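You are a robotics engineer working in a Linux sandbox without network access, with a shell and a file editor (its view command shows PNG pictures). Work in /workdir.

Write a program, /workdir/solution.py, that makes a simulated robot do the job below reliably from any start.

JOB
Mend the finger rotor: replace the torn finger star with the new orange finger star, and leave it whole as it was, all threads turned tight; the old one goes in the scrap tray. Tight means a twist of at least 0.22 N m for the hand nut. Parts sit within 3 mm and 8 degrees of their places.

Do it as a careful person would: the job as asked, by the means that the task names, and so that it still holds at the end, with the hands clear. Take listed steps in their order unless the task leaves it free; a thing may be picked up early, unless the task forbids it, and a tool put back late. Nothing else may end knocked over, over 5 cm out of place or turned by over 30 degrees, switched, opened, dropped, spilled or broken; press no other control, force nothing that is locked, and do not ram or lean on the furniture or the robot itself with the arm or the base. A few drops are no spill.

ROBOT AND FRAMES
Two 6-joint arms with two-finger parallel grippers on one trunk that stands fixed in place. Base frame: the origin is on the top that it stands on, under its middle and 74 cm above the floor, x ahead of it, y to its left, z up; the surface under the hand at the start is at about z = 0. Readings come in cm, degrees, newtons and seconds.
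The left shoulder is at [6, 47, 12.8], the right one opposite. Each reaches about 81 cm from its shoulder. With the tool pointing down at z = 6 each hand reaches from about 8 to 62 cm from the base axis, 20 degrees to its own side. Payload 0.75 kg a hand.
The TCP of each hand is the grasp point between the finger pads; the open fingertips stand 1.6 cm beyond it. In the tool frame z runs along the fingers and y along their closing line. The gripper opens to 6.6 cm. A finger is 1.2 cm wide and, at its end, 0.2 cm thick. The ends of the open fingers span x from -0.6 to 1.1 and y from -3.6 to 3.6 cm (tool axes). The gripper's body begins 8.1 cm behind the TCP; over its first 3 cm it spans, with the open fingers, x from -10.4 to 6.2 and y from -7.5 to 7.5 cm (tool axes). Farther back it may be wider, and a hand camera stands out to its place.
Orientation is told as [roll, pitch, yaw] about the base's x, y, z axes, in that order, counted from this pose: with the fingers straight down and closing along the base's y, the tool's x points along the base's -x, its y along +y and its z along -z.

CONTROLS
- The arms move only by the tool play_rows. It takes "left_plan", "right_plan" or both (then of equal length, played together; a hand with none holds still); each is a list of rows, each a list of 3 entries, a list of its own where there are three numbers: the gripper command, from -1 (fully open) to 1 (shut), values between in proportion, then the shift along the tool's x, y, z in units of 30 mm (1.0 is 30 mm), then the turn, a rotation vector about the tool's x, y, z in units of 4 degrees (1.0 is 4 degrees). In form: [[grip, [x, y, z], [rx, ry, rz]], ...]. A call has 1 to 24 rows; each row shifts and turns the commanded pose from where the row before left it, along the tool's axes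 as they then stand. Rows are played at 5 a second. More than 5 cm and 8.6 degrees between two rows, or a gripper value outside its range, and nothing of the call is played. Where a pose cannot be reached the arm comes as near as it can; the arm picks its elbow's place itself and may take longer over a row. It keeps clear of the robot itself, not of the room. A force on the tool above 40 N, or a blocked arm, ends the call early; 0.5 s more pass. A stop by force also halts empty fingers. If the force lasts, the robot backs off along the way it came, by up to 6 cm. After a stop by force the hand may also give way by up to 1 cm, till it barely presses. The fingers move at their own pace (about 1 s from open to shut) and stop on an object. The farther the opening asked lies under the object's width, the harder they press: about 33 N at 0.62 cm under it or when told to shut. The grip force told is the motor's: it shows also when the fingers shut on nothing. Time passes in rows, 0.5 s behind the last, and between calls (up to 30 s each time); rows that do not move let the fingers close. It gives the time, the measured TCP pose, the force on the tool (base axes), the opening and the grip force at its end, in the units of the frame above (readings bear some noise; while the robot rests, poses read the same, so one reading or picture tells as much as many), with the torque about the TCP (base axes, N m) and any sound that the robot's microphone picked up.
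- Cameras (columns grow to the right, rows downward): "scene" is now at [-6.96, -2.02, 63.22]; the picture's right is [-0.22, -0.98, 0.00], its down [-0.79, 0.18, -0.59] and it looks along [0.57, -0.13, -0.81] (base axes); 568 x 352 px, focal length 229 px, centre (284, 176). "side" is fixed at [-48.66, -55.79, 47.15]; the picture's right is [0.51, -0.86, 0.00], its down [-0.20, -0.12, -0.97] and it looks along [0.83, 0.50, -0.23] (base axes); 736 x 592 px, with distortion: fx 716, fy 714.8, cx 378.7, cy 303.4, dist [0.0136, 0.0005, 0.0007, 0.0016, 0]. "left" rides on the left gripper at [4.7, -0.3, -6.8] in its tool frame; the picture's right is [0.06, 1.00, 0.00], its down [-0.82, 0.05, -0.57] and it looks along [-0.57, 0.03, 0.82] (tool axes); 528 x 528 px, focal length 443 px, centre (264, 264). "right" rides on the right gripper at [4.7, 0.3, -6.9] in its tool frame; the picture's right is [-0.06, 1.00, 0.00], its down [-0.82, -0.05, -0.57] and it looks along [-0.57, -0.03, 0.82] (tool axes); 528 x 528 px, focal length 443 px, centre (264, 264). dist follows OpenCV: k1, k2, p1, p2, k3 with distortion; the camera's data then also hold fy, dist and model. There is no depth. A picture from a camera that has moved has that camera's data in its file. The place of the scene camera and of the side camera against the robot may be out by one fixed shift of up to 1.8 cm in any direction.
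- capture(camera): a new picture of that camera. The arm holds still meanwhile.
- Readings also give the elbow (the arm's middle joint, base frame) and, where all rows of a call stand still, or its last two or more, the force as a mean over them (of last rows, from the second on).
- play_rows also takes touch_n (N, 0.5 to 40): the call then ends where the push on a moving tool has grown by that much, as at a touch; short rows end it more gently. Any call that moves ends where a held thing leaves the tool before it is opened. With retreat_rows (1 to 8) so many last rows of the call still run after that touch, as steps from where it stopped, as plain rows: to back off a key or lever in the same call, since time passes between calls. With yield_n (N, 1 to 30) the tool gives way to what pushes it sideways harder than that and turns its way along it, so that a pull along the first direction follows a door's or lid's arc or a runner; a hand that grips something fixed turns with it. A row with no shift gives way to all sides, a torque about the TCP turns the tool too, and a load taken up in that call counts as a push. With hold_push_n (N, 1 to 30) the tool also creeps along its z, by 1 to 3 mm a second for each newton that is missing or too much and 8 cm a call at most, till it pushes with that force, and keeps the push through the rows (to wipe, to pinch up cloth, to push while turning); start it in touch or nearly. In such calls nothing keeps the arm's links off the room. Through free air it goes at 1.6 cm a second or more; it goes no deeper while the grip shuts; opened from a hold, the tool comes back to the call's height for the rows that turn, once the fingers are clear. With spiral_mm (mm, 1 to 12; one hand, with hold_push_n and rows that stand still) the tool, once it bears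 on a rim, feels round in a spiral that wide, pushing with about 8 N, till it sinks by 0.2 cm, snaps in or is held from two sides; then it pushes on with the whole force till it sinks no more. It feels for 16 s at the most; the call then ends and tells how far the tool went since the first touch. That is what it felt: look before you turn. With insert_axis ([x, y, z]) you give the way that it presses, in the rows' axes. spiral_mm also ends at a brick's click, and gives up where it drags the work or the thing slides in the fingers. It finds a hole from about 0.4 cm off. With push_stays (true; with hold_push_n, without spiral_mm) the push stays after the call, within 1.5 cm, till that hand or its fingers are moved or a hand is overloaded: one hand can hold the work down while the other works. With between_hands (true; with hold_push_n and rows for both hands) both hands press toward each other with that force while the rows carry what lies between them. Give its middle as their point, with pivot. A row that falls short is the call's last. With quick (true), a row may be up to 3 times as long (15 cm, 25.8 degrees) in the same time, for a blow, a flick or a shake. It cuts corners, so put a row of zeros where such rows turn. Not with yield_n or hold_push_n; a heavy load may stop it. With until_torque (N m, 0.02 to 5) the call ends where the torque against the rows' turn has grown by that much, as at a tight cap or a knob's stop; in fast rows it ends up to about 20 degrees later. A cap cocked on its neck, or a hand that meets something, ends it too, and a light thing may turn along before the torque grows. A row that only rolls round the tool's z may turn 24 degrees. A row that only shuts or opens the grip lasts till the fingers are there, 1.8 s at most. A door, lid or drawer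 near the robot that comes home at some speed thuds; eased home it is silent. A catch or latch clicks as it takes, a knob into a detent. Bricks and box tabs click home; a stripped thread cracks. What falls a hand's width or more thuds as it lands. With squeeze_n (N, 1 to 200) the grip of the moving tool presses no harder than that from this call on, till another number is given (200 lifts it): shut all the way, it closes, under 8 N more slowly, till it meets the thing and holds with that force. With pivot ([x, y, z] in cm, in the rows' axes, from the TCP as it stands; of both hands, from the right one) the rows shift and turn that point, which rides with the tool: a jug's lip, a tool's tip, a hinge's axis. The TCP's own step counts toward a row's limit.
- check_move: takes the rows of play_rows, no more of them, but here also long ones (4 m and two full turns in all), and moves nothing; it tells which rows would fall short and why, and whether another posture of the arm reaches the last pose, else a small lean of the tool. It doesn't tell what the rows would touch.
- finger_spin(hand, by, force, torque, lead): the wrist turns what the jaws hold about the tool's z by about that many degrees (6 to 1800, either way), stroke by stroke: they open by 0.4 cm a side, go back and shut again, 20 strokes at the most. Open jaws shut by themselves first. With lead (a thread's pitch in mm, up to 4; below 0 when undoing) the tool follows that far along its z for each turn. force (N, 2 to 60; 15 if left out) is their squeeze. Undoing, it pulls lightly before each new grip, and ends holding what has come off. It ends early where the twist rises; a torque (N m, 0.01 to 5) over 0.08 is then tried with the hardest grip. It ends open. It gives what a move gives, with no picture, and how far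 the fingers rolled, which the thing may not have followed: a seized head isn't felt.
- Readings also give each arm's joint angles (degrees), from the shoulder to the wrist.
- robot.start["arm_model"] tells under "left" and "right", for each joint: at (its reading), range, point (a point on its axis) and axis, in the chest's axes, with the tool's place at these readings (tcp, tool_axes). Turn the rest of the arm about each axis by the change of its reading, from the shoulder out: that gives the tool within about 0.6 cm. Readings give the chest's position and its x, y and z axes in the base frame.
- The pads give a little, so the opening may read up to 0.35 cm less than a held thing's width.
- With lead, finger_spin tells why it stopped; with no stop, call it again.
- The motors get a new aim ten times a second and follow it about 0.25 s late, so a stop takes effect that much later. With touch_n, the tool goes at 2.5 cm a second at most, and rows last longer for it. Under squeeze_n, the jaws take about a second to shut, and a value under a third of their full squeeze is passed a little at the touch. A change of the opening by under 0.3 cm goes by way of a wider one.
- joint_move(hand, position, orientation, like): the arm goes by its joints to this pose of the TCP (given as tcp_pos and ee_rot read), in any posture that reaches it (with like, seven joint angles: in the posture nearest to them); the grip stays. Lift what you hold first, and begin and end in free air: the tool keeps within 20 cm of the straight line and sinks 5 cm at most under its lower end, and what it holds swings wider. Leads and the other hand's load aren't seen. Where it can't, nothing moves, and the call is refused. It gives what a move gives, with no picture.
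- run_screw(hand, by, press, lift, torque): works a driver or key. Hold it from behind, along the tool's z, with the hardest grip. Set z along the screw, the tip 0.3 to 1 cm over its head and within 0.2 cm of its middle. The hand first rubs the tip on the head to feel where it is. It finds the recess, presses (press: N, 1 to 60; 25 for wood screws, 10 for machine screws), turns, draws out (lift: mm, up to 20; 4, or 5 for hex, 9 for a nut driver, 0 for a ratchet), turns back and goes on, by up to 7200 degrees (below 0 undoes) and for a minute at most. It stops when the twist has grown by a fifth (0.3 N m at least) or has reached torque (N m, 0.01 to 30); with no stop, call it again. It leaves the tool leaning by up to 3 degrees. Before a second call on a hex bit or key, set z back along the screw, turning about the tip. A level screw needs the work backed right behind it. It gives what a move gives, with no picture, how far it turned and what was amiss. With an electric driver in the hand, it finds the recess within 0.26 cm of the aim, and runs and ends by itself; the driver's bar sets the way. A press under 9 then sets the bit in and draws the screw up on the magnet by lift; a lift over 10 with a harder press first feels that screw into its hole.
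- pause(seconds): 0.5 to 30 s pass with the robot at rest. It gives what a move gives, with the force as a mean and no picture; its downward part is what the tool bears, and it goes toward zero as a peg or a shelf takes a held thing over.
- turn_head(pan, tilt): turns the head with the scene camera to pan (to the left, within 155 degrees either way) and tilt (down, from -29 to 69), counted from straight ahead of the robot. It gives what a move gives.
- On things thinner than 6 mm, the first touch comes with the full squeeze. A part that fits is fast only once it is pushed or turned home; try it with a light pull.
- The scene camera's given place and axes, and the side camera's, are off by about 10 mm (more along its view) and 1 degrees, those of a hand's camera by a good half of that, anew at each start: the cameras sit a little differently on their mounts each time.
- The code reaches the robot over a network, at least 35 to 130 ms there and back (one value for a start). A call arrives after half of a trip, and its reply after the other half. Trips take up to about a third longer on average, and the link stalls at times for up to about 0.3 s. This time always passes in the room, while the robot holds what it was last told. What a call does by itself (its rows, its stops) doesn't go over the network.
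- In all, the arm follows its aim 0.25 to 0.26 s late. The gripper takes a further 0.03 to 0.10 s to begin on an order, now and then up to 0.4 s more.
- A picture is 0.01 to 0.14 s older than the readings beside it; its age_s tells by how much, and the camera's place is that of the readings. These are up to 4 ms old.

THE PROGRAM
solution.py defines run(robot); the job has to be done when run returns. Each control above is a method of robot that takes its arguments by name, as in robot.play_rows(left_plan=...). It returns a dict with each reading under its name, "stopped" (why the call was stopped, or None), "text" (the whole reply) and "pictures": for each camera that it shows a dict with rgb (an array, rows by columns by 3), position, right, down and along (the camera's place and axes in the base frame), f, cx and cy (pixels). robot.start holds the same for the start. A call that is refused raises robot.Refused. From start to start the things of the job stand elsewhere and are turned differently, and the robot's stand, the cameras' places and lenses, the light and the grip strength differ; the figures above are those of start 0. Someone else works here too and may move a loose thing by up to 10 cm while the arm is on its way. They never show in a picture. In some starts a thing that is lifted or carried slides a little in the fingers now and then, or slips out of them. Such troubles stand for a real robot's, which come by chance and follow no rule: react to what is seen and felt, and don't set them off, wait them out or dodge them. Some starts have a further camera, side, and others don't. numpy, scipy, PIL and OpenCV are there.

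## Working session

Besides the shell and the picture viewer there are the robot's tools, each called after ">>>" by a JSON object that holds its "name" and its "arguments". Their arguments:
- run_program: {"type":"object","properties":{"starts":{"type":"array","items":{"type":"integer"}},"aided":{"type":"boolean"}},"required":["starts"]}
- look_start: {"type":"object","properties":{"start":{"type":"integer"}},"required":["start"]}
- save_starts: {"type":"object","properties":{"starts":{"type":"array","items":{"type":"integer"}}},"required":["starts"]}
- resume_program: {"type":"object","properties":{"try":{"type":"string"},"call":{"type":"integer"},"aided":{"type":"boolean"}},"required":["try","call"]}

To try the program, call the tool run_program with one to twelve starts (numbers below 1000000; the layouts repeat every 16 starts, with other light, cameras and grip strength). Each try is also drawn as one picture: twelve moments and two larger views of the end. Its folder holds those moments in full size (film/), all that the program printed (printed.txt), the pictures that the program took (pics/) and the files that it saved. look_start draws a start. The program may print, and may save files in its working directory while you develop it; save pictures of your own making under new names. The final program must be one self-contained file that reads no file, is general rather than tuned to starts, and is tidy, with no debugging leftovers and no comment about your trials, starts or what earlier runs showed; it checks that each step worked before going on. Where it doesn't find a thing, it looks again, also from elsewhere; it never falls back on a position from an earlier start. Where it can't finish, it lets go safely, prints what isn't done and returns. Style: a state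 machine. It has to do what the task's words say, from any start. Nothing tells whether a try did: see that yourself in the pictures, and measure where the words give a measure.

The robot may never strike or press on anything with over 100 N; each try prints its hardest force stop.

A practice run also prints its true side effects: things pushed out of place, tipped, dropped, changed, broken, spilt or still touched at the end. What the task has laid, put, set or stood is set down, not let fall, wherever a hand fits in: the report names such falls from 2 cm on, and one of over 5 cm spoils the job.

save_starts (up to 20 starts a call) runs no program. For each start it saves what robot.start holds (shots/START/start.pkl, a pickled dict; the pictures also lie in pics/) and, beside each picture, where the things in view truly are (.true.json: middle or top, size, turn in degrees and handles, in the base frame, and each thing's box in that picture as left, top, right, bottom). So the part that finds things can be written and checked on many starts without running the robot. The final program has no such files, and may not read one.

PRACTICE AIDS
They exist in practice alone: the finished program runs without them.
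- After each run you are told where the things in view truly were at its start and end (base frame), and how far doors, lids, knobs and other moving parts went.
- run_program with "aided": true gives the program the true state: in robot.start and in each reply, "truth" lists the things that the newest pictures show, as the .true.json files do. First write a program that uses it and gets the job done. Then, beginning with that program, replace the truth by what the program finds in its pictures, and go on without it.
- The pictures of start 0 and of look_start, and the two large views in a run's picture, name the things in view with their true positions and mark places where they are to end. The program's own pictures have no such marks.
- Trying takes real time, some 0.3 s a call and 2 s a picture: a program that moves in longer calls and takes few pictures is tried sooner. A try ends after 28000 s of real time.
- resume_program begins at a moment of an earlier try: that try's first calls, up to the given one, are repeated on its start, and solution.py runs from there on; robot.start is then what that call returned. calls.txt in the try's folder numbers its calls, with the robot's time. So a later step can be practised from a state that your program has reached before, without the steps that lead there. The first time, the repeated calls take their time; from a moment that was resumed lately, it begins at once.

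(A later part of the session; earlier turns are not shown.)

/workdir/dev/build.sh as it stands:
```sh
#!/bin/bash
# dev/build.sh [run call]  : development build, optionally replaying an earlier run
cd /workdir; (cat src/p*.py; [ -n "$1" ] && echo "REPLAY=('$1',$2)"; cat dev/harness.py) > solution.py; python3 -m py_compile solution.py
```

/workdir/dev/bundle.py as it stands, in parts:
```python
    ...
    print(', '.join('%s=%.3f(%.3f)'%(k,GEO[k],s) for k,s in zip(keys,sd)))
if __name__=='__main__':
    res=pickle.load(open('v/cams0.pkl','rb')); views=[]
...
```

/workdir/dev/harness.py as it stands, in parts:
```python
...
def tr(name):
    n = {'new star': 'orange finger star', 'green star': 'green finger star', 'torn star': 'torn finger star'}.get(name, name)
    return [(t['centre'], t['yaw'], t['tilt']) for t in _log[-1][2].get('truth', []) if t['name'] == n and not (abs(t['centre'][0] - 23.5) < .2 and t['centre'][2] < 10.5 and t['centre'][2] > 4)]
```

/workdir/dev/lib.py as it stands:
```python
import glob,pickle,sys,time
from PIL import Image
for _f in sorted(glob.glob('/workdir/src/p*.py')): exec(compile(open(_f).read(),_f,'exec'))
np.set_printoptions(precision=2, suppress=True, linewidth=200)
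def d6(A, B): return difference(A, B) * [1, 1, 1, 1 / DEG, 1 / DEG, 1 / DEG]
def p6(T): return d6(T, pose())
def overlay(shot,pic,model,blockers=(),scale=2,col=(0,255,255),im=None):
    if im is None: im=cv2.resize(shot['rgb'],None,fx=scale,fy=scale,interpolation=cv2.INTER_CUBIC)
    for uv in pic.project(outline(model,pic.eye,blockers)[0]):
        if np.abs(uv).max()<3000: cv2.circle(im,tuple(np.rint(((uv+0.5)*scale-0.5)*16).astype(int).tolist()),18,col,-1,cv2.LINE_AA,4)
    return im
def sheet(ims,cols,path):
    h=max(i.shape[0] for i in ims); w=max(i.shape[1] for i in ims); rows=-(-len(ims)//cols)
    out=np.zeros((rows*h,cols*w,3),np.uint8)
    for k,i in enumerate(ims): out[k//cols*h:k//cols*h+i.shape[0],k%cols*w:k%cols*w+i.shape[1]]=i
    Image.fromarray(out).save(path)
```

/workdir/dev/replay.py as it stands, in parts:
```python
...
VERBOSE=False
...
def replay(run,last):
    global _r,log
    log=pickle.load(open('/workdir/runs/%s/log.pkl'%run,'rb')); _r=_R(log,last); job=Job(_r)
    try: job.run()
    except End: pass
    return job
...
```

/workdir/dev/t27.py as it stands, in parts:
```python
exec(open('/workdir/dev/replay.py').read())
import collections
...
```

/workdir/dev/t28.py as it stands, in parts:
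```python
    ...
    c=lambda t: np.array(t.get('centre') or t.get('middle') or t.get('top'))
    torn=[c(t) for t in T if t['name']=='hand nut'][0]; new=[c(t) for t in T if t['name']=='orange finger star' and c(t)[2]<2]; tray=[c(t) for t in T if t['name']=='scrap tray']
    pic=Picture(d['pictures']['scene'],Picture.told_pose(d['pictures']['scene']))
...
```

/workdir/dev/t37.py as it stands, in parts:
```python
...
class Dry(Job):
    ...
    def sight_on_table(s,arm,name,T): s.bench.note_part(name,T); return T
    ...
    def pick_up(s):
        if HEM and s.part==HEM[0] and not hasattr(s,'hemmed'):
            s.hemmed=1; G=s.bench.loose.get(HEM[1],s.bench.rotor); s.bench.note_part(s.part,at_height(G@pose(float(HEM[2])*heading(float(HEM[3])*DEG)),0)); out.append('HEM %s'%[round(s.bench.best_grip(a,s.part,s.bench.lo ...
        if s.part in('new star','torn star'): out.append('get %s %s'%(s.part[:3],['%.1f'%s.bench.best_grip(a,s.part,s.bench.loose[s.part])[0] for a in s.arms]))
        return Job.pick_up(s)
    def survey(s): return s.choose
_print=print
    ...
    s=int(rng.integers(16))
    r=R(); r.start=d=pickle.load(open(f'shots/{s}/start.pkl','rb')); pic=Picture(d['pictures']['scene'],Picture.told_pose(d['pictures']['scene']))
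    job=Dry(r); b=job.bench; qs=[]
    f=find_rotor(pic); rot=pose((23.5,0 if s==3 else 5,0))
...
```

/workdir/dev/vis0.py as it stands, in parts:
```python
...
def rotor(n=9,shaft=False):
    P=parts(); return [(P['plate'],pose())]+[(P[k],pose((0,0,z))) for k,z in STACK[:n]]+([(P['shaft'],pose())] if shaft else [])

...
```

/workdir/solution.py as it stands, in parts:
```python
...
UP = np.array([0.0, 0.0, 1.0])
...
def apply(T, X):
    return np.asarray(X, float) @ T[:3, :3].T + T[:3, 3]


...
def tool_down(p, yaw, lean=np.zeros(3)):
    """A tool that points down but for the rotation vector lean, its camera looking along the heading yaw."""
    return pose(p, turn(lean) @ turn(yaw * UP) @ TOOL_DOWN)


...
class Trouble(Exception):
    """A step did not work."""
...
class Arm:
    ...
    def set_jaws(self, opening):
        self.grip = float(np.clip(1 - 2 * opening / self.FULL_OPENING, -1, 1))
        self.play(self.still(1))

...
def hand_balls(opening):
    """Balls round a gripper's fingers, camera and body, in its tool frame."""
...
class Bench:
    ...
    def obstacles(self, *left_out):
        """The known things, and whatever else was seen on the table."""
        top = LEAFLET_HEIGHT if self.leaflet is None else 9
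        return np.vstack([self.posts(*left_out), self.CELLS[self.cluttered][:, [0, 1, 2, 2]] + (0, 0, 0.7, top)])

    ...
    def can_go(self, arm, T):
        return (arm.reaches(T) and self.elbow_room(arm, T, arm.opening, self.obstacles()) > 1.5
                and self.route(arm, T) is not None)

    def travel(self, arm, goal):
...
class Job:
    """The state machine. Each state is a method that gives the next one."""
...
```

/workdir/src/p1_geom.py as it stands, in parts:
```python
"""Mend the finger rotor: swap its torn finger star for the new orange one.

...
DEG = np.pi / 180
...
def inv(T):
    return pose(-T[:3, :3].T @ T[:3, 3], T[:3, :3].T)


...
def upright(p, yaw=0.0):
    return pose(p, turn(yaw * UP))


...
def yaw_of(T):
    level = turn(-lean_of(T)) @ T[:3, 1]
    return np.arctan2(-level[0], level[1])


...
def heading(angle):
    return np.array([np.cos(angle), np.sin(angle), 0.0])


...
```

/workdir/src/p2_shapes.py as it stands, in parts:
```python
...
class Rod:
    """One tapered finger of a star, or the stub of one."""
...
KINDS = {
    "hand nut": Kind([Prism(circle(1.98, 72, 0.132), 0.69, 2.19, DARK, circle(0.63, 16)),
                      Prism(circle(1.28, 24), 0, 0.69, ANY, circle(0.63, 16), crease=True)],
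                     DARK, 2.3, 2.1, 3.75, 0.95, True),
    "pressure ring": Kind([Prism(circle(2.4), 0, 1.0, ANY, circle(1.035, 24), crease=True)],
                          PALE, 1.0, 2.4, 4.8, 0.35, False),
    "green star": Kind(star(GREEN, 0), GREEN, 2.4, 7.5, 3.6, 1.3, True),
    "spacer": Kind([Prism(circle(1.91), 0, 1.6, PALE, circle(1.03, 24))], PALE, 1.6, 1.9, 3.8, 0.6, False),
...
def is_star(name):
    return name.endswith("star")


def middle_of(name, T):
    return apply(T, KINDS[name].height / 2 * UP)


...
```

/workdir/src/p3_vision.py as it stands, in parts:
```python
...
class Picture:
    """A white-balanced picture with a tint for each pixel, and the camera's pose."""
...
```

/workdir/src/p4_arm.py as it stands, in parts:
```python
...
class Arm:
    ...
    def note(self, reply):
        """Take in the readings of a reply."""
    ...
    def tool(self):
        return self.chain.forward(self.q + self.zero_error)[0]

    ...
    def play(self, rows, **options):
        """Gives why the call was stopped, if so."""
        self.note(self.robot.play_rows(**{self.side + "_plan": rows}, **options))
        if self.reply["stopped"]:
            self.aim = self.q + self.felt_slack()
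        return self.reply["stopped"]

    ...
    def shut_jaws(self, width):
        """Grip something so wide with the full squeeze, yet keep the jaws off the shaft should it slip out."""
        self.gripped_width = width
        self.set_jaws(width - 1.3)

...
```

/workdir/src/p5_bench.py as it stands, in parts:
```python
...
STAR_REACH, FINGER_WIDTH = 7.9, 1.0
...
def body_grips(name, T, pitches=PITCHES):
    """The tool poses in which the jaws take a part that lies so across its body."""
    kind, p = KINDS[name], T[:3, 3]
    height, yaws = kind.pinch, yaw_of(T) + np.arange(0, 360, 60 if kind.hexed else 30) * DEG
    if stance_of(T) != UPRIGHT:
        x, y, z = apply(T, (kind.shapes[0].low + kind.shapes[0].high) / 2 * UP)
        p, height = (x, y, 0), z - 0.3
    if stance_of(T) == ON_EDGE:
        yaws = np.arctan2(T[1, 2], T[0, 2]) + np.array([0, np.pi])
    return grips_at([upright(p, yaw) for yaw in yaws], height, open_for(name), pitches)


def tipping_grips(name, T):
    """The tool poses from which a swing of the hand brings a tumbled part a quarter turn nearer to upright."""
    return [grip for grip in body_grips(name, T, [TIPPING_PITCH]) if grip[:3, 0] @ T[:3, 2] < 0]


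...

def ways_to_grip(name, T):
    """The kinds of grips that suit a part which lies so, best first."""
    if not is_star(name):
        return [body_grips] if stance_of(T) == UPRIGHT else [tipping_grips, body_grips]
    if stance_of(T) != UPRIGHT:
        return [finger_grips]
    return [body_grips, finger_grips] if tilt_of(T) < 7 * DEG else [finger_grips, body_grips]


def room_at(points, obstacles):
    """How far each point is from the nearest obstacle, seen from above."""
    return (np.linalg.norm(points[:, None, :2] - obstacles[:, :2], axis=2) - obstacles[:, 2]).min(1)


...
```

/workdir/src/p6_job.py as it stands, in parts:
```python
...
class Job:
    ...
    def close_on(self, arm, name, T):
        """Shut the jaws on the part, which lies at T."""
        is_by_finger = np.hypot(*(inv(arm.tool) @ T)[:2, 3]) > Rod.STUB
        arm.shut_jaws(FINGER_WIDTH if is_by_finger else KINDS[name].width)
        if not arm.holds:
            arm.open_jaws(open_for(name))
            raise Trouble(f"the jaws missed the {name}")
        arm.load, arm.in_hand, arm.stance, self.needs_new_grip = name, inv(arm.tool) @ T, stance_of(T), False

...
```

```bash
cd /workdir && sed -i 's/job=Dry(r); b=job.bench; qs=\[\]/job=Dry(r); b=job.bench; qs=[]; job.arm=job.left/; s/^def _jaws(s,o): .*/def _jaws(s,o): s.opening=o if o>3.9 else s.gripped_width/' dev/t37.py && (python3 dev/t37.py 'hand nut' 180 0 14 > /tmp/a1 2>&1 &  python3 dev/t37.py 'spacer' 90 1 8 > /tmp/a2 2>&1 & python3 dev/t37.py 'hand nut' 90 2 10 > /tmp/a3 2>&1 & python3 dev/t37.py 'torn star' 180 3 5 > /tmp/a4 2>&1 ; wait); tail -n 20 /tmp/a1 /tmp/a2 /tmp/a3 /tmp/a4 | cut -c1-250
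```

```text
==> /tmp/a1 <==
13 35,-2 | han r>40,0 | han l>30,26 | han l>31,26 | OK q3 70 q4 19 dq 10 26.7
10 6,18 | han l>28,31 | han l>31,22 | OK q3 66 q4 24 dq 21 10.0
15 9,15 | han l>30,26 | han l>31,26 | OK q3 74 q4 36 dq 12 11.1
Traceback (most recent call last):
  File "/workdir/dev/t37.py", line 57, in <module>
    job.run(); qs=np.array(qs)
    ~~~~~~~^^
  File "/workdir/src/p6_job.py", line 59, in run
    state, steps = self.attempt(state), steps + 1
                   ~~~~~~~~~~~~^^^^^^^
  File "/workdir/src/p6_job.py", line 66, in attempt
    return state()
  File "/workdir/src/p6_job.py", line 588, in search
    places = likely_places(self.look_over(), name, 8)
  File "/workdir/src/p3b_find.py", line 80, in likely_places
    found = (star_places if is_star(name) else disc_places)(picture, KINDS[name], count)
  File "/workdir/src/p3b_find.py", line 63, in disc_places
    grey = cv2.GaussianBlur(picture.rgb.mean(2), (0, 0), 0.6)
                            ^^^^^^^^^^^
AttributeError: 'NoneType' object has no attribute 'rgb'

==> /tmp/a2 <==
7 47,0 | spa l>31,41 | spa l>38,41 | OK q3 71 q4 31 dq 9 22.7
Traceback (most recent call last):
  File "/workdir/dev/t37.py", line 57, in <module>
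    job.run(); qs=np.array(qs)
    ~~~~~~~^^
  File "/workdir/src/p6_job.py", line 59, in run
    state, steps = self.attempt(state), steps + 1
                   ~~~~~~~~~~~~^^^^^^^
  File "/workdir/src/p6_job.py", line 66, in attempt
    return state()
  File "/workdir/src/p6_job.py", line 588, in search
    places = likely_places(self.look_over(), name, 8)
  File "/workdir/src/p3b_find.py", line 80, in likely_places
    found = (star_places if is_star(name) else disc_places)(picture, KINDS[name], count)
  File "/workdir/src/p3b_find.py", line 63, in disc_places
    grey = cv2.GaussianBlur(picture.rgb.mean(2), (0, 0), 0.6)
                            ^^^^^^^^^^^
AttributeError: 'NoneType' object has no attribute 'rgb'

==> /tmp/a3 <==
Traceback (most recent call last):
  File "/workdir/dev/t37.py", line 57, in <module>
    job.run(); qs=np.array(qs)
    ~~~~~~~^^
  File "/workdir/src/p6_job.py", line 59, in run
    state, steps = self.attempt(state), steps + 1
                   ~~~~~~~~~~~~^^^^^^^
  File "/workdir/src/p6_job.py", line 66, in attempt
    return state()
  File "/workdir/src/p6_job.py", line 588, in search
    places = likely_places(self.look_over(), name, 8)
  File "/workdir/src/p3b_find.py", line 80, in likely_places
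    found = (star_places if is_star(name) else disc_places)(picture, KINDS[name], count)
  File "/workdir/src/p3b_find.py", line 63, in disc_places
    grey = cv2.GaussianBlur(picture.rgb.mean(2), (0, 0), 0.6)
                            ^^^^^^^^^^^
AttributeError: 'NoneType' object has no attribute 'rgb'

==> /tmp/a4 <==
12 9,16 | get new [2.8, -inf] | get tor [2.5, -inf] | tor l>18,-12 | get tor [1.6, 2.7] | tor r>30,-35 | OK q3 0 q4 44 dq 0 15.6
1 7,13 | get new [2.8, -inf] | get tor [2.8, -inf] | tor l>18,-12 | get tor [1.6, 2.8] | tor r>29,-35 | OK q3 0 q4 44 dq 0 13.6
5 41,5 | get new [2.8, -inf] | get tor [2.4, -inf] | tor l>18,-12 | get tor [1.6, 2.7] | tor r>30,-35 | OK q3 0 q4 44 dq 0 9.6
12 36,-4 | get tor [-inf, 1.5] | tor r>30,-35 | get new [2.8, -inf] | OK q3 0 q4 44 dq 0 3.0
2 12,14 | get new [2.8, -inf] | get tor [1.6, -inf] | tor l>18,-12 | get tor [1.6, 2.4] | tor r>30,-35 | OK q3 0 q4 44 dq 0 9.2
```

```bash
cd /workdir && sed -i 's/    def survey(s): return s.choose/    def survey(s): return s.choose\n    def search(s): out.append("SEARCH")/' dev/t37.py && (python3 dev/t37.py 'hand nut' 180 0 24 > /tmp/a1 2>&1 &  python3 dev/t37.py 'spacer' 90 1 12 > /tmp/a2 2>&1 ; python3 dev/t37.py 'hand nut' 90 2 14 > /tmp/a3 2>&1  ; wait); tail -n 24 /tmp/a1 /tmp/a2 /tmp/a3 | cut -c1-250
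```

```text
==> /tmp/a1 <==
13 35,-2 | han r>40,0 | han l>30,26 | han l>31,26 | OK q3 70 q4 19 dq 10 14.3
10 6,18 | han l>28,31 | han l>31,22 | OK q3 66 q4 24 dq 21 10.2
15 9,15 | han l>30,26 | han l>31,26 | OK q3 74 q4 36 dq 12 10.7
11 21,14 | pick_up: no hand can get at the hand nut | SEARCH q3 0 q4 99 dq 0 0.3
1 40,11 | han l>30,26 | han l>31,26 | OK q3 70 q4 48 dq 10 10.9
13 33,3 | pick_up: no hand can get at the hand nut | SEARCH q3 0 q4 99 dq 0 0.5
8 39,16 | han l>30,26 | han l>31,26 | OK q3 70 q4 36 dq 11 9.2
10 20,30 | han l>30,26 | han l>31,26 | OK q3 70 q4 48 dq 10 11.9
13 38,2 | han r>40,-1 | han l>31,26 | OK q3 81 q4 21 dq 18 10.5
11 40,12 | han l>30,26 | han l>31,26 | OK q3 70 q4 45 dq 10 9.4
11 44,18 | han l>30,26 | han l>31,26 | OK q3 70 q4 46 dq 11 10.4
14 26,19 | han l>30,26 | han l>31,26 | OK q3 70 q4 35 dq 11 9.6
12 47,7 | han l>30,26 | han l>31,26 | OK q3 70 q4 48 dq 10 10.6
6 17,13 | han l>28,31 | han l>31,22 | OK q3 66 q4 34 dq 14 10.2
5 38,3 | han l>30,26 | han l>31,26 | OK q3 70 q4 48 dq 10 10.7
3 45,2 | han l>31,19 | han l>32,19 | OK q3 78 q4 38 dq 12 9.7
9 35,0 | han r>3,-21 | han r>4,-20 | han r>17,-11 | han l>23,26 | OK q3 83 q4 31 dq 11 31.8
6 22,19 | han l>30,26 | han l>31,26 | OK q3 70 q4 31 dq 12 10.7
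12 38,0 | pick_up: no hand can get at the hand nut | SEARCH q3 0 q4 99 dq 0 0.3
15 39,23 | han l>30,26 | han l>31,26 | OK q3 70 q4 48 dq 10 10.9
3 25,16 | han l>31,19 | han l>32,19 | OK q3 78 q4 30 dq 12 10.1
7 38,24 | han l>30,26 | han l>31,26 | OK q3 70 q4 48 dq 10 10.2
6 16,21 | han l>30,26 | han l>31,26 | OK q3 70 q4 48 dq 10 10.3
7 19,25 | han l>28,31 | han l>31,22 | OK q3 66 q4 45 dq 10 10.0

==> /tmp/a2 <==
7 47,0 | spa l>31,41 | spa l>38,41 | OK q3 71 q4 31 dq 9 15.9
8 33,15 | pick_up: no hand can get at the spacer | SEARCH q3 0 q4 99 dq 0 0.1
4 38,-5 | spa r>7,-14 | spa l>38,41 | OK q3 71 q4 44 dq 9 14.2
6 39,13 | spa l>29,39 | spa l>42,38 | OK q3 66 q4 44 dq 8 14.9
1 39,1 | pick_up: no hand can get at the spacer | SEARCH q3 0 q4 99 dq 0 0.1
4 35,8 | pick_up: no hand can get at the spacer | SEARCH q3 0 q4 99 dq 0 0.1
0 8,12 | spa l>29,43 | spa l>42,38 | OK q3 66 q4 44 dq 8 16.6
4 37,3 | spa l>31,41 | spa l>38,41 | OK q3 71 q4 44 dq 8 15.4
6 25,16 | spa l>38,38 | spa l>42,38 | OK q3 66 q4 19 dq 11 16.0
8 8,16 | spa l>29,43 | spa l>42,38 | OK q3 66 q4 44 dq 7 13.9
11 38,-3 | spa r>7,-14 | spa l>38,41 | OK q3 71 q4 44 dq 9 13.3
8 15,15 | spa l>42,38 | OK q3 66 q4 12 dq 25 11.4

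==> /tmp/a3 <==
13 16,17 | pick_up: no hand can get at the hand nut | SEARCH q3 0 q4 99 dq 0 0.1
4 18,23 | han l>31,26 | OK q3 70 q4 34 dq 11 6.3
14 23,18 | han l>22,29 | han l>31,26 | OK q3 70 q4 40 dq 11 12.1
0 31,13 | han l>24,31 | han l>31,22 | OK q3 66 q4 41 dq 10 10.5
15 6,14 | han l>28,29 | han l>31,22 | OK q3 66 q4 31 dq 6 10.8
6 39,4 | pick_up: no hand can get at the hand nut | SEARCH q3 0 q4 99 dq 0 0.1
9 14,26 | han l>28,29 | han l>31,26 | OK q3 70 q4 48 dq 9 10.3
8 37,24 | han l>30,27 | han l>31,22 | OK q3 66 q4 51 dq 6 10.6
11 34,5 | han r>17,-11 | han l>25,28 | OK q3 83 q4 30 dq 15 11.9
1 11,20 | han l>31,22 | OK q3 66 q4 40 dq 11 8.2
7 27,22 | pick_up: no hand can get at the hand nut | SEARCH q3 0 q4 99 dq 0 0.1
6 12,16 | han l>28,29 | han l>31,22 | OK q3 66 q4 50 dq 6 13.6
1 21,22 | han l>22,31 | han l>31,26 | OK q3 70 q4 31 dq 9 13.1
13 41,6 | han l>31,26 | OK q3 70 q4 50 dq 9 6.7
```

```bash
cd /workdir && python3 - <<'E'
def sub(f,a,b,n=1):
    s=open(f).read(); assert s.count(a)==n,(f,a,s.count(a)); open(f,'w').write(s.replace(a,b))
f='src/p5_bench.py'
sub(f,"np.arctan2(T[1, 2], T[0, 2]) + np.array([0, np.pi])","np.arctan2(T[1, 2], T[0, 2]) + np.arange(0, 360, 90) * DEG")
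sub(f,"if grip[:3, 0] @ T[:3, 2] < 0]","if grip[:3, 0] @ T[:3, 2] < -0.5]")
sub(f,'''def ways_to_grip(name, T):''','''def width_in(name, in_hand):
    """How wide a part is between the jaws: across a finger, from face to face or across its body."""
    if np.hypot(*middle_of(name, in_hand)[:2]) > Rod.STUB:
        return FINGER_WIDTH
    return KINDS[name].height if abs(in_hand[1, 2]) > 0.8 else KINDS[name].width


def ways_to_grip(name, T):''')
f='src/p6_job.py'
sub(f,'''        is_by_finger = np.hypot(*(inv(arm.tool) @ T)[:2, 3]) > Rod.STUB
        arm.shut_jaws(FINGER_WIDTH if is_by_finger else KINDS[name].width)
''','''        arm.shut_jaws(width_in(name, inv(arm.tool) @ T))
''')
E
cat dev/replay.py;  (python3 dev/t37.py 'spacer' 90 1 12 > /tmp/a2 2>&1 & python3 dev/t37.py 'hand nut' 90 2 14 > /tmp/a3 2>&1  ; wait); tail -n 24 /tmp/a2 /tmp/a3 | cut -c1-150
```

```text
"""exec this, then job=replay('010_start3',184): runs the present source on the logged replies up to that call."""
exec(open('/workdir/dev/lib.py').read())
class End(BaseException): pass
def dbg(*a):
    if VERBOSE: print('[%d]'%_r.k,*a)
def tr(n): return ''
VERBOSE=False
class _R:
    class Refused(Exception): pass
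    def __init__(s,log,last): s.log,s.k,s.last,s.start=log,0,last,log[0][2]
    def __getattr__(s,n):
        def f(**kw):
            if s.k>=s.last: raise End
            if s.log[s.k+1][0]!=n: print('differs at',s.k+1,n,s.log[s.k+1][0]); raise End
            s.k+=1; return s.log[s.k][2]
        return f
def replay(run,last):
    global _r,log
    log=pickle.load(open('/workdir/runs/%s/log.pkl'%run,'rb')); _r=_R(log,last); job=Job(_r)
    try: job.run()
    except End: pass
    return job
def plan_png(b,path,extra=()):
    im=np.full((800,1280,3),255,np.uint8); P=lambda x,y:(int((64-y)*10),int((68-x)*10))
    for x,y,r,t in b.obstacles(): cv2.circle(im,P(x,y),int(r*10),(200,0,200) if t==27 else (0,0,0),1)
    for x,y in extra: cv2.circle(im,P(x,y),3,(255,0,0),-1)
    Image.fromarray(im).save(path)
==> /tmp/a2 <==
7 47,0 | spa l>31,41 | spa l>38,41 | OK q3 71 q4 31 dq 9 14.5
8 33,15 | pick_up: no hand can get at the spacer | SEARCH q3 0 q4 99 dq 0 0.2
4 38,-5 | spa r>7,-14 | spa l>38,41 | OK q3 71 q4 44 dq 9 14.4
6 39,13 | spa l>29,39 | spa l>42,38 | OK q3 66 q4 44 dq 8 13.0
1 39,1 | spa l>33,37 | spa l>38,41 | OK q3 71 q4 29 dq 13 15.3
4 35,8 | spa l>35,39 | spa l>42,38 | OK q3 66 q4 44 dq 7 14.5
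0 8,12 | spa l>27,41 | spa l>42,38 | OK q3 66 q4 34 dq 8 13.8
4 37,3 | spa l>31,41 | spa l>38,41 | OK q3 71 q4 44 dq 8 13.7
6 25,16 | spa l>38,38 | spa l>42,38 | OK q3 66 q4 19 dq 11 13.3
8 8,16 | spa l>33,45 | spa l>42,38 | OK q3 66 q4 44 dq 8 16.0
11 38,-3 | spa r>7,-14 | spa l>38,41 | OK q3 71 q4 44 dq 9 13.5
8 15,15 | spa l>42,38 | OK q3 66 q4 12 dq 25 10.7

==> /tmp/a3 <==
13 16,17 | han l>22,29 | han l>31,26 | OK q3 70 q4 18 dq 11 10.0
4 18,23 | han l>31,26 | OK q3 70 q4 34 dq 11 6.9
14 23,18 | han l>27,25 | han l>31,26 | OK q3 70 q4 16 dq 13 9.6
0 31,13 | han l>24,31 | han l>31,22 | OK q3 66 q4 41 dq 10 10.2
15 6,14 | han l>28,29 | han l>31,22 | OK q3 66 q4 50 dq 6 8.8
6 39,4 | han l>30,28 | han l>31,22 | OK q3 66 q4 31 dq 12 9.7
9 14,26 | han l>28,29 | han l>31,26 | OK q3 70 q4 48 dq 9 9.1
8 37,24 | han l>26,31 | han l>31,26 | OK q3 70 q4 49 dq 7 9.5
11 34,5 | han r>17,-11 | han l>25,28 | OK q3 83 q4 30 dq 15 14.0
1 11,20 | han l>31,22 | OK q3 66 q4 40 dq 11 10.3
7 27,22 | han l>26,31 | han l>31,26 | OK q3 70 q4 49 dq 9 8.4
6 12,16 | han l>28,29 | han l>31,22 | OK q3 66 q4 36 dq 6 10.6
1 21,22 | han l>24,27 | han l>31,26 | OK q3 70 q4 36 dq 12 8.4
13 41,6 | han l>31,26 | OK q3 70 q4 50 dq 9 6.6
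```

```bash
cd /workdir && cat > dev/t38.py <<'E'
"""sight_on_table for a lost part on logged hand pictures: run, name, call up to which to replay, calls"""
exec(open('/workdir/dev/replay.py').read())
def sight(job,k,name,expected=None,lost=True):
    global VERBOSE
    side=log[k][1]['camera']; arm=job.left if side=='left' else job.right
    arm.note(next(log[j][2] for j in range(k,0,-1) if side+'_ee_rot' in log[j][2] and log[j][0]=='play_rows'))
    shot=log[k][2]['pictures'][side]; pic=Picture(shot,arm.tool@arm.mount); arm.look=lambda: pic
    if expected is None:
        y=yaw_of(arm.tool); expected=upright(arm.tool[:3,3]*(1,1,0)+(7 if arm.tool[2,3]<20 else 14)*heading(y)*(arm.tool[2,3]>12),0)
    old=dict(job.bench.loose); job.bench.loose[name]=None; _r.k=k; t=time.time()
    T=job.sight_on_table(arm,name,expected); job.bench.loose=old
    return T,shot,pic,time.time()-t
if __name__=='__main__' and len(sys.argv)>3:
    run,name,upto=sys.argv[1:4]; job=replay(run,int(upto)); print('replayed to',_r.k,job.bench.stack); VERBOSE=True; ims=[]
    if len(sys.argv[4].split(','))>1: job.bench.stack=sys.argv.pop(4).split(',')
    for k in map(int,sys.argv[4:]):
        T,shot,pic,dt=sight(job,k,name)
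        n={'new star': 'orange finger star', 'green star': 'green finger star', 'torn star': 'torn finger star'}.get(name, name)
        print('      truth',[(t['centre'],t['tilt']) for t in log[k][2].get('truth',[]) if t['name']==n and t['centre'][2]<4],'%.1f s'%dt)
        ims.append(overlay(shot,pic,[(KINDS[name].shapes,T)],scale=1) if T is not None else shot['rgb'])
    sheet(ims,3,'dev/v38.png')
E
python3 dev/t38.py 024_start7 'hand nut' 396 390 405 407 410 413 417 419 465 2>&1 | cut -c1-250; cp dev/v38.png dev/v38a.png;  python3 dev/t38.py 023_start5 'hand nut' 60 'new star,spacer,green star,pressure ring' 379 382 | cut -c1-250; python3 dev/t38.py 024_start5 'torn star' 162 171 175 202 204 255 257| cut -c1-250
```

```text
differs at 85 capture play_rows
replayed to 84 ['torn star', 'spacer', 'green star', 'pressure ring']
[390] on table hand nut ['0:0.88/83', '0:0.88/83', '0:0.88/83', '90:0.32/34', '0:0.88/83', '90:0.32/34'] 
[390]    at [27.05 26.23  1.15] tilt 0 q 0.88
      truth [([26.9, 26.4, 1.2], 0)] 1.4 s
[405] on table hand nut ['0:0.46/46', '0:0.42/42', '0:0.48/48', '179:0.81/112', '90:0.41/42', '0:0.48/48', '179:0.81/112', '90:0.43/44'] 
[405]    at [23.18 21.68  1.15] tilt 180 q 0.81
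      truth [([23.0, 21.8, 1.2], 180)] 1.4 s
[407] on table hand nut ['0:0.34/21', '0:0.39/20', '179:0.83/53', '89:0.52/30'] 
[407]    at [23.15 21.69  1.16] tilt 180 q 0.83
      truth [([23.0, 21.8, 1.2], 180)] 1.4 s
[410] on table hand nut ['0:0.52/52', '179:0.95/108', '89:0.50/44'] 
[410]    at [23.24 21.84  1.22] tilt 180 q 0.95
      truth [([23.0, 21.8, 1.2], 180)] 1.7 s
[413] on table hand nut ['0:0.58/44', '0:0.59/45', '179:0.93/107'] 
[413]    at [23.19 21.72  1.24] tilt 180 q 0.93
      truth [([23.0, 21.8, 1.2], 180)] 1.8 s
[417] on table hand nut ['0:0.88/83', '0:0.88/83', '0:0.88/83', '179:0.98/129', '89:0.36/42', '0:0.88/83', '179:0.98/129', '89:0.36/42'] 
[417]    at [23.14 21.69  1.25] tilt 180 q 0.98
      truth [([23.0, 21.8, 1.2], 180)] 1.1 s
[419] on table hand nut ['0:0.86/81', '0:0.86/81', '0:0.86/81', '179:0.98/130', '0:0.86/81', '179:0.98/130'] 
[419]    at [23.16 21.71  1.23] tilt 180 q 0.98
      truth [([23.0, 21.8, 1.2], 180)] 1.0 s
[465] on table hand nut ['0:0.45/45', '0:0.45/45', '179:0.85/119', '89:0.37/38', '0:0.46/46', '179:0.86/120', '90:0.37/38'] 
[465]    at [26.47 26.43  1.15] tilt 180 q 0.86
      truth [([26.3, 26.6, 1.2], 180)] 1.3 s
replayed to 60 ['torn star', 'spacer', 'green star', 'pressure ring', 'hand nut']
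[379] on table hand nut ['179:0.39/54', '12:0.55/58', '20:0.40/38', '164:0.75/105', '162:0.76/107', '89:0.41/42'] 
[379]    at [29.64 13.95  1.66] tilt 162 q 0.76
      truth [([29.2, 14.1, 1.7], 163)] 1.7 s
[382] on table hand nut ['0:0.34/32', '179:0.38/47', '10:0.40/42', '20:0.47/47', '163:0.78/92', '162:0.82/97', '90:0.33/33'] 
[382]    at [29.44 14.28  1.56] tilt 163 q 0.82
      truth [([29.2, 14.1, 1.7], 163)] 2.5 s
differs at 85 capture play_rows
replayed to 84 ['torn star', 'spacer', 'green star', 'pressure ring']
[171] on table torn star ['0:0.32/50', '179:0.40/70', '21:0.76/139', '0:0.33/54', '179:0.37/67', '15:0.57/104', '21:0.75/138', '158:0.95/182', '158:0.95/183'] 
[171]    at [29.1  12.57  2.29] tilt 158 q 0.95
      truth [([28.7, 12.6, 2.2], 158)] 2.6 s
[175] on table torn star ['9:0.38/68', '21:0.72/127', '158:0.94/175', '158:0.94/174', '9:0.39/69', '21:0.72/127', '158:0.94/175', '158:0.94/174'] 
[175]    at [29.15 12.57  2.29] tilt 158 q 0.94
      truth [([28.7, 12.6, 2.2], 158)] 2.6 s
[202] on table torn star ['0:0.45/83', '0:0.44/81', '179:0.98/186'] 
[202]    at [50.4  11.99  1.39] tilt 180 q 0.98
      truth [] 1.2 s
[204] on table torn star ['0:0.50/93', '0:0.50/94', '179:0.97/189'] 
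[204]    at [50.36 12.    1.35] tilt 180 q 0.97
      truth [] 1.2 s
[255] on table torn star ['0:0.53/75', '0:0.53/75', '179:0.98/165'] 
[255]    at [50.45 12.03  1.42] tilt 180 q 0.98
      truth [] 1.2 s
[257] on table torn star ['179:0.93/128'] 
[257]    at [50.41 12.08  1.41] tilt 180 q 0.93
      truth [] 1.1 s
```

```bash
cd /workdir && cat > dev/hack.py <<'E'
_deliver, _run2 = Job.deliver, run
def deliver(s):
    arm, name = s.arm, s.part
    done = s.__dict__.setdefault('dropped', [])
    if name in done or is_star(name):
        return _deliver(s)
    done.append(name)
    rng = np.random.default_rng(int(s.robot.start['pictures']['scene']['rgb'].sum()) + len(done))
    while True:
        p = s.bench.rotor[:3, 3] + rng.uniform(15, 26) * heading(rng.uniform(20, 130) * DEG) + rng.uniform(7, 16) * UP
        T = tool_down(p, rng.uniform(-3, 3), rng.uniform(35, 60) * DEG * heading(rng.uniform(0, 6.3)))
        if s.bench.can_go(arm, T) and (apply(T, hand_balls(5.0)[:, :3])[:, 2] > 3).all() and room_at(p[None], s.bench.obstacles())[0] > 5:
            break
    s.bench.travel(arm, T)
    arm.set_jaws(6.6); s.robot.pause(seconds=2.0)
    arm.gripped_width = 0
    raise Trouble('TEST DROP of the %s at %s' % (name, p.round()))
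def run(robot):
    Job.deliver = deliver
    _run2(robot)
E
dev/build.sh; cat dev/hack.py >> solution.py; python3 -m py_compile solution.py
```

```text
(no output)
```

>>> {"name": "run_program", "arguments": {"starts": [0,1,2,4], "aided": true}}

```text
start 0: the program ran to its end; ended at 761 s after 486 calls; force stops 0; side effects: none; picture: runs/026_start0/film.png
truly, at the start (base frame, cm): orange finger star middle [23.5, 5.0, 4.2], turned -90.0 degrees; spacer middle [23.5, 5.0, 6.2], turned -90.0 degrees; green finger star middle [23.5, 5.0, 8.2], turned -90.0 degrees; spacer middle [23.5, 5.0, 10.2], turned -90.0 degrees; orange finger star middle [32.9, -9.0, 1.2], turned -157.0 degrees; spacer middle [23.5, 5.0, 14.2], turned -90.0 degrees; green finger star middle [23.5, 5.0, 16.2], turned -90.0 degrees; pressure ring middle [23.5, 5.0, 17.9], turned -90.0 degrees; hand nut middle [23.5, 5.0, 19.5], turned -90.0 degrees; torn finger star middle [23.5, 5.0, 12.2], turned -90.0 degrees; rotor scrap top [29.0, -35.0, 0.4], turned -90.0 degrees; scrap tray middle [29.0, -35.0, 1.8], turned -90.0 degrees; leaflet middle [60.2, -30.1, 13.3], turned -98.0 degrees
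truly, at the end (base frame, cm): orange finger star middle [23.5, 5.0, 4.2], turned -90.0 degrees; spacer middle [23.5, 5.0, 6.2], turned -90.0 degrees; green finger star middle [23.5, 5.0, 8.2], turned -90.0 degrees; spacer middle [23.5, 5.0, 10.2], turned -90.0 degrees; orange finger star middle [23.5, 5.0, 12.2], turned -89.0 degrees; spacer middle [23.5, 5.0, 14.2], turned -164.0 degrees; green finger star middle [23.5, 5.0, 16.2], turned -90.0 degrees; pressure ring middle [23.4, 5.0, 17.9], turned -93.0 degrees; hand nut middle [23.5, 5.0, 19.5], turned 47.0 degrees; torn finger star middle [28.7, -35.3, 1.6], turned -151.0 degrees; rotor scrap top [29.0, -35.0, 0.4], turned -90.0 degrees; scrap tray middle [29.0, -35.0, 1.8], turned -90.0 degrees; filter screen middle [44.5, -55.0, 2.9], turned -98.0 degrees; leaflet middle [60.2, -30.1, 13.3], turned -98.0 degrees; grease box middle [65.0, 49.0, 3.5], turned -84.0 degrees
deliver: TEST DROP of the hand nut at [28. 24. 10.]
deliver: TEST DROP of the pressure ring at [32. 27.  7.]
deliver: TEST DROP of the spacer at [41. 15.  9.]
park: the hand nut is not where it was set down
park: the hand nut is not where it was set down
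The rotor is mended, its nut is tight and the torn star lies in the scrap tray.

start 1: the program ran to its end; ended at 197 s after 105 calls; force stops 0; side effects: none; picture: runs/026_start1/film.png
truly, at the start (base frame, cm): orange finger star middle [23.5, 5.0, 4.2], turned -90.0 degrees; spacer middle [23.5, 5.0, 6.2], turned -90.0 degrees; green finger star middle [23.5, 5.0, 8.2], turned -90.0 degrees; spacer middle [23.5, 5.0, 10.2], turned -90.0 degrees; orange finger star middle [22.6, -9.3, 1.2], turned 58.0 degrees; spacer middle [23.5, 5.0, 14.2], turned -90.0 degrees; green finger star middle [23.5, 5.0, 16.2], turned -90.0 degrees; pressure ring middle [23.5, 5.0, 17.9], turned -90.0 degrees; hand nut middle [23.5, 5.0, 19.5], turned -90.0 degrees; torn finger star middle [23.5, 5.0, 12.2], turned -90.0 degrees; rotor scrap top [29.0, -35.0, 0.4], turned -90.0 degrees; scrap tray middle [29.0, -35.0, 1.8], turned -90.0 degrees; leaflet middle [55.2, -23.3, 13.3], turned -78.0 degrees
truly, at the end (base frame, cm): orange finger star middle [23.5, 5.0, 4.2], turned -90.0 degrees; spacer middle [23.5, 5.0, 6.2], turned -90.0 degrees; green finger star middle [23.5, 5.0, 8.2], turned -90.0 degrees; spacer middle [23.5, 5.0, 10.2], turned -90.0 degrees; orange finger star middle [22.6, -9.3, 1.2], turned 58.0 degrees; spacer middle [23.5, 5.0, 14.1], turned -90.0 degrees; green finger star middle [23.5, 5.0, 16.1], turned -90.0 degrees; pressure ring middle [23.5, 5.0, 17.8], turned -90.0 degrees; hand nut middle [23.3, 14.7, 2.0], turned 125.0 degrees; torn finger star middle [23.5, 5.0, 12.2], turned -90.0 degrees; rotor scrap top [29.0, -35.0, 0.4], turned -90.0 degrees; grease box middle [65.0, 49.0, 3.5], turned -84.0 degrees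; scrap tray middle [29.0, -35.0, 1.8], turned -90.0 degrees
deliver: TEST DROP of the hand nut at [27. 23. 16.]
search: the right hand has no free way to [ 30. -47.  28.]
recover: the right arm cannot reach [ -0.6 -56.9  25.2]
recover: the right arm cannot reach [ -0.6 -56.9  25.2]
recover: the right arm cannot reach [ -0.6 -56.9  25.2]
recover: the right arm cannot reach [ -0.6 -56.9  25.2]
recover: the right arm cannot reach [ -0.6 -56.9  25.2]
recover: the right arm cannot reach [ -0.6 -56.9  25.2]
recover: the right arm cannot reach [ -0.6 -56.9  25.2]
recover: the right arm cannot reach [ -0.6 -56.9  25.2]
recover: the right arm cannot reach [ -0.6 -56.9  25.2]
recover: the right arm cannot reach [ -0.6 -56.9  25.2]
recover: the right arm cannot reach [ -0.6 -56.9  25.2]
recover: the right arm cannot reach [ -0.6 -56.9  25.2]
recover: the right arm cannot reach [ -0.6 -56.9  25.2]
stand_aside: the right hand has no free way to [ 30. -47.  28.]
Not done: the new star is not on the rotor; the hand nut is not on the rotor; the torn star is not in the scrap tray; the hand nut has not been turned tight

start 2: the program ran to its end; ended at 582 s after 356 calls; force stops 0; side effects: none; picture: runs/026_start2/film.png
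truly, at the start (base frame, cm): orange finger star middle [23.5, 5.0, 4.2], turned -90.0 degrees; spacer middle [23.5, 5.0, 6.2], turned -90.0 degrees; green finger star middle [23.5, 5.0, 8.2], turned -90.0 degrees; spacer middle [23.5, 5.0, 10.2], turned -90.0 degrees; orange finger star middle [23.0, -13.6, 1.2], turned 165.0 degrees; spacer middle [23.5, 5.0, 14.2], turned -90.0 degrees; green finger star middle [23.5, 5.0, 16.2], turned -90.0 degrees; pressure ring middle [23.5, 5.0, 17.9], turned -90.0 degrees; hand nut middle [23.5, 5.0, 19.5], turned -90.0 degrees; torn finger star middle [23.5, 5.0, 12.2], turned -90.0 degrees; rotor scrap top [29.0, -35.0, 0.4], turned -90.0 degrees; leaflet middle [52.8, -22.4, 13.3], turned -89.0 degrees; scrap tray middle [29.0, -35.0, 1.8], turned -90.0 degrees
truly, at the end (base frame, cm): orange finger star middle [23.5, 5.0, 4.2], turned -90.0 degrees; spacer middle [23.5, 5.0, 6.2], turned -90.0 degrees; green finger star middle [23.5, 5.0, 8.2], turned -90.0 degrees; spacer middle [23.5, 5.0, 10.2], turned -90.0 degrees; orange finger star middle [23.5, 5.0, 12.2], turned 150.0 degrees; spacer middle [58.2, 44.0, 1.8], turned -133.0 degrees; green finger star middle [30.6, 27.3, 1.2], turned -59.0 degrees; pressure ring middle [20.4, 19.9, 0.5], turned -145.0 degrees; hand nut middle [42.6, 37.9, 1.2], turned 76.0 degrees; torn finger star middle [29.3, -35.1, 1.6], turned 135.0 degrees; rotor scrap top [29.0, -35.0, 0.4], turned -90.0 degrees; filter screen middle [44.5, -55.0, 2.9], turned -98.0 degrees; scrap tray middle [29.0, -35.0, 1.8], turned -90.0 degrees; leaflet middle [52.8, -22.4, 13.3], turned -89.0 degrees; grease box middle [65.0, 49.0, 3.5], turned -84.0 degrees
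deliver: TEST DROP of the hand nut at [39. 25. 10.]
deliver: TEST DROP of the pressure ring at [19. 20. 10.]
deliver: TEST DROP of the spacer at [42. 20. 12.]
pick_up: no hand can get at the spacer
pick_up: no hand can get at the spacer
pick_up: no hand can get at the spacer
pick_up: no hand can get at the spacer
pick_up: no hand can get at the spacer
pick_up: no hand can get at the spacer
pick_up: no hand can get at the spacer
pick_up: no hand can get at the spacer
pick_up: no hand can get at the spacer
pick_up: no hand can get at the spacer
pick_up: no hand can get at the spacer
Not done: the spacer is not on the rotor; the green star is not on the rotor; the pressure ring is not on the rotor; the hand nut is not on the rotor; the hand nut has not been turned tight

start 4: the program ran to its end; ended at 1175 s after 701 calls; force stops 0; side effects: none; picture: runs/026_start4/film.png
truly, at the start (base frame, cm): orange finger star middle [23.5, 5.0, 4.2], turned -90.0 degrees; spacer middle [23.5, 5.0, 6.2], turned -90.0 degrees; green finger star middle [23.5, 5.0, 8.2], turned -90.0 degrees; spacer middle [23.5, 5.0, 10.2], turned -90.0 degrees; orange finger star middle [15.7, -12.2, 1.2], turned 160.0 degrees; spacer middle [23.5, 5.0, 14.2], turned -90.0 degrees; green finger star middle [23.5, 5.0, 16.2], turned -90.0 degrees; pressure ring middle [23.5, 5.0, 17.9], turned -90.0 degrees; hand nut middle [23.5, 5.0, 19.5], turned -90.0 degrees; torn finger star middle [23.5, 5.0, 12.2], turned -90.0 degrees; rotor scrap top [29.0, -35.0, 0.4], turned -90.0 degrees; leaflet middle [54.9, -21.0, 13.3], turned -101.0 degrees; scrap tray middle [29.0, -35.0, 1.8], turned -90.0 degrees
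truly, at the end (base frame, cm): orange finger star middle [23.5, 5.0, 4.2], turned -90.0 degrees; spacer middle [23.5, 5.0, 6.2], turned -90.0 degrees; green finger star middle [23.5, 5.0, 8.2], turned -90.0 degrees; spacer middle [23.5, 5.0, 10.2], turned -90.0 degrees; orange finger star middle [23.5, 5.0, 12.2], turned 150.0 degrees; spacer middle [23.5, 5.0, 14.2], turned -53.0 degrees; green finger star middle [23.5, 5.0, 16.2], turned -89.0 degrees; pressure ring middle [15.0, 29.6, 1.3], turned 122.0 degrees; hand nut middle [14.7, 25.2, 1.2], turned -13.0 degrees; torn finger star middle [29.7, -35.3, 1.6], turned 105.0 degrees; rotor scrap top [29.0, -35.0, 0.4], turned -90.0 degrees; scrap tray middle [29.0, -35.0, 1.8], turned -90.0 degrees; filter screen middle [44.5, -55.0, 2.9], turned -98.0 degrees; leaflet middle [54.9, -21.0, 13.3], turned -101.0 degrees; grease box middle [65.0, 49.0, 3.5], turned -84.0 degrees
deliver: TEST DROP of the hand nut at [16. 20. 10.]
deliver: TEST DROP of the pressure ring at [28. 29. 11.]
deliver: TEST DROP of the spacer at [37. 16. 11.]
Not done: the pressure ring is not on the rotor; the hand nut is not on the rotor; the hand nut has not been turned tight
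```

```bash
cd /workdir && cp dev/final_v6.py solution.py && wc -l solution.py src/*.py && ls runs | tail -20 && cat dev/build.sh dev/final.sh dev/hack.py
```

```text
  1850 solution.py
   111 src/p1_geom.py
   236 src/p2_shapes.py
   209 src/p3_vision.py
   131 src/p3b_find.py
   346 src/p4_arm.py
   337 src/p5_bench.py
   630 src/p6_job.py
  3850 total
022_start8
023_start0
023_start104
023_start2
023_start5
023_start6
023_start7
024_start0
024_start2
024_start4
024_start5
024_start6
024_start7
024_start8
024_start9
025_start0
026_start0
026_start1
026_start2
026_start4
#!/bin/bash
# dev/build.sh [run call]  : development build, optionally replaying an earlier run
cd /workdir; (cat src/p*.py; [ -n "$1" ] && echo "REPLAY=('$1',$2)"; cat dev/harness.py) > solution.py; python3 -m py_compile solution.py
#!/bin/bash
cd /workdir; cat src/p*.py | grep -v '#D$' > solution.py; python3 -m py_compile solution.py
awk 'length > 120 {print "long: " FNR": "length}' solution.py; grep -n -E 'dbg|[^a-z_]tr\(|[^a-z_]d6\(|[^a-z_]p6\(|truth|open\(' solution.py; wc -l solution.py
_deliver, _run2 = Job.deliver, run
def deliver(s):
    arm, name = s.arm, s.part
    done = s.__dict__.setdefault('dropped', [])
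    if name in done or is_star(name):
        return _deliver(s)
    done.append(name)
    rng = np.random.default_rng(int(s.robot.start['pictures']['scene']['rgb'].sum()) + len(done))
    while True:
        p = s.bench.rotor[:3, 3] + rng.uniform(15, 26) * heading(rng.uniform(20, 130) * DEG) + rng.uniform(7, 16) * UP
        T = tool_down(p, rng.uniform(-3, 3), rng.uniform(35, 60) * DEG * heading(rng.uniform(0, 6.3)))
        if s.bench.can_go(arm, T) and (apply(T, hand_balls(5.0)[:, :3])[:, 2] > 3).all() and room_at(p[None], s.bench.obstacles())[0] > 5:
            break
    s.bench.travel(arm, T)
    arm.set_jaws(6.6); s.robot.pause(seconds=2.0)
    arm.gripped_width = 0
    raise Trouble('TEST DROP of the %s at %s' % (name, p.round()))
def run(robot):
    Job.deliver = deliver
    _run2(robot)
```

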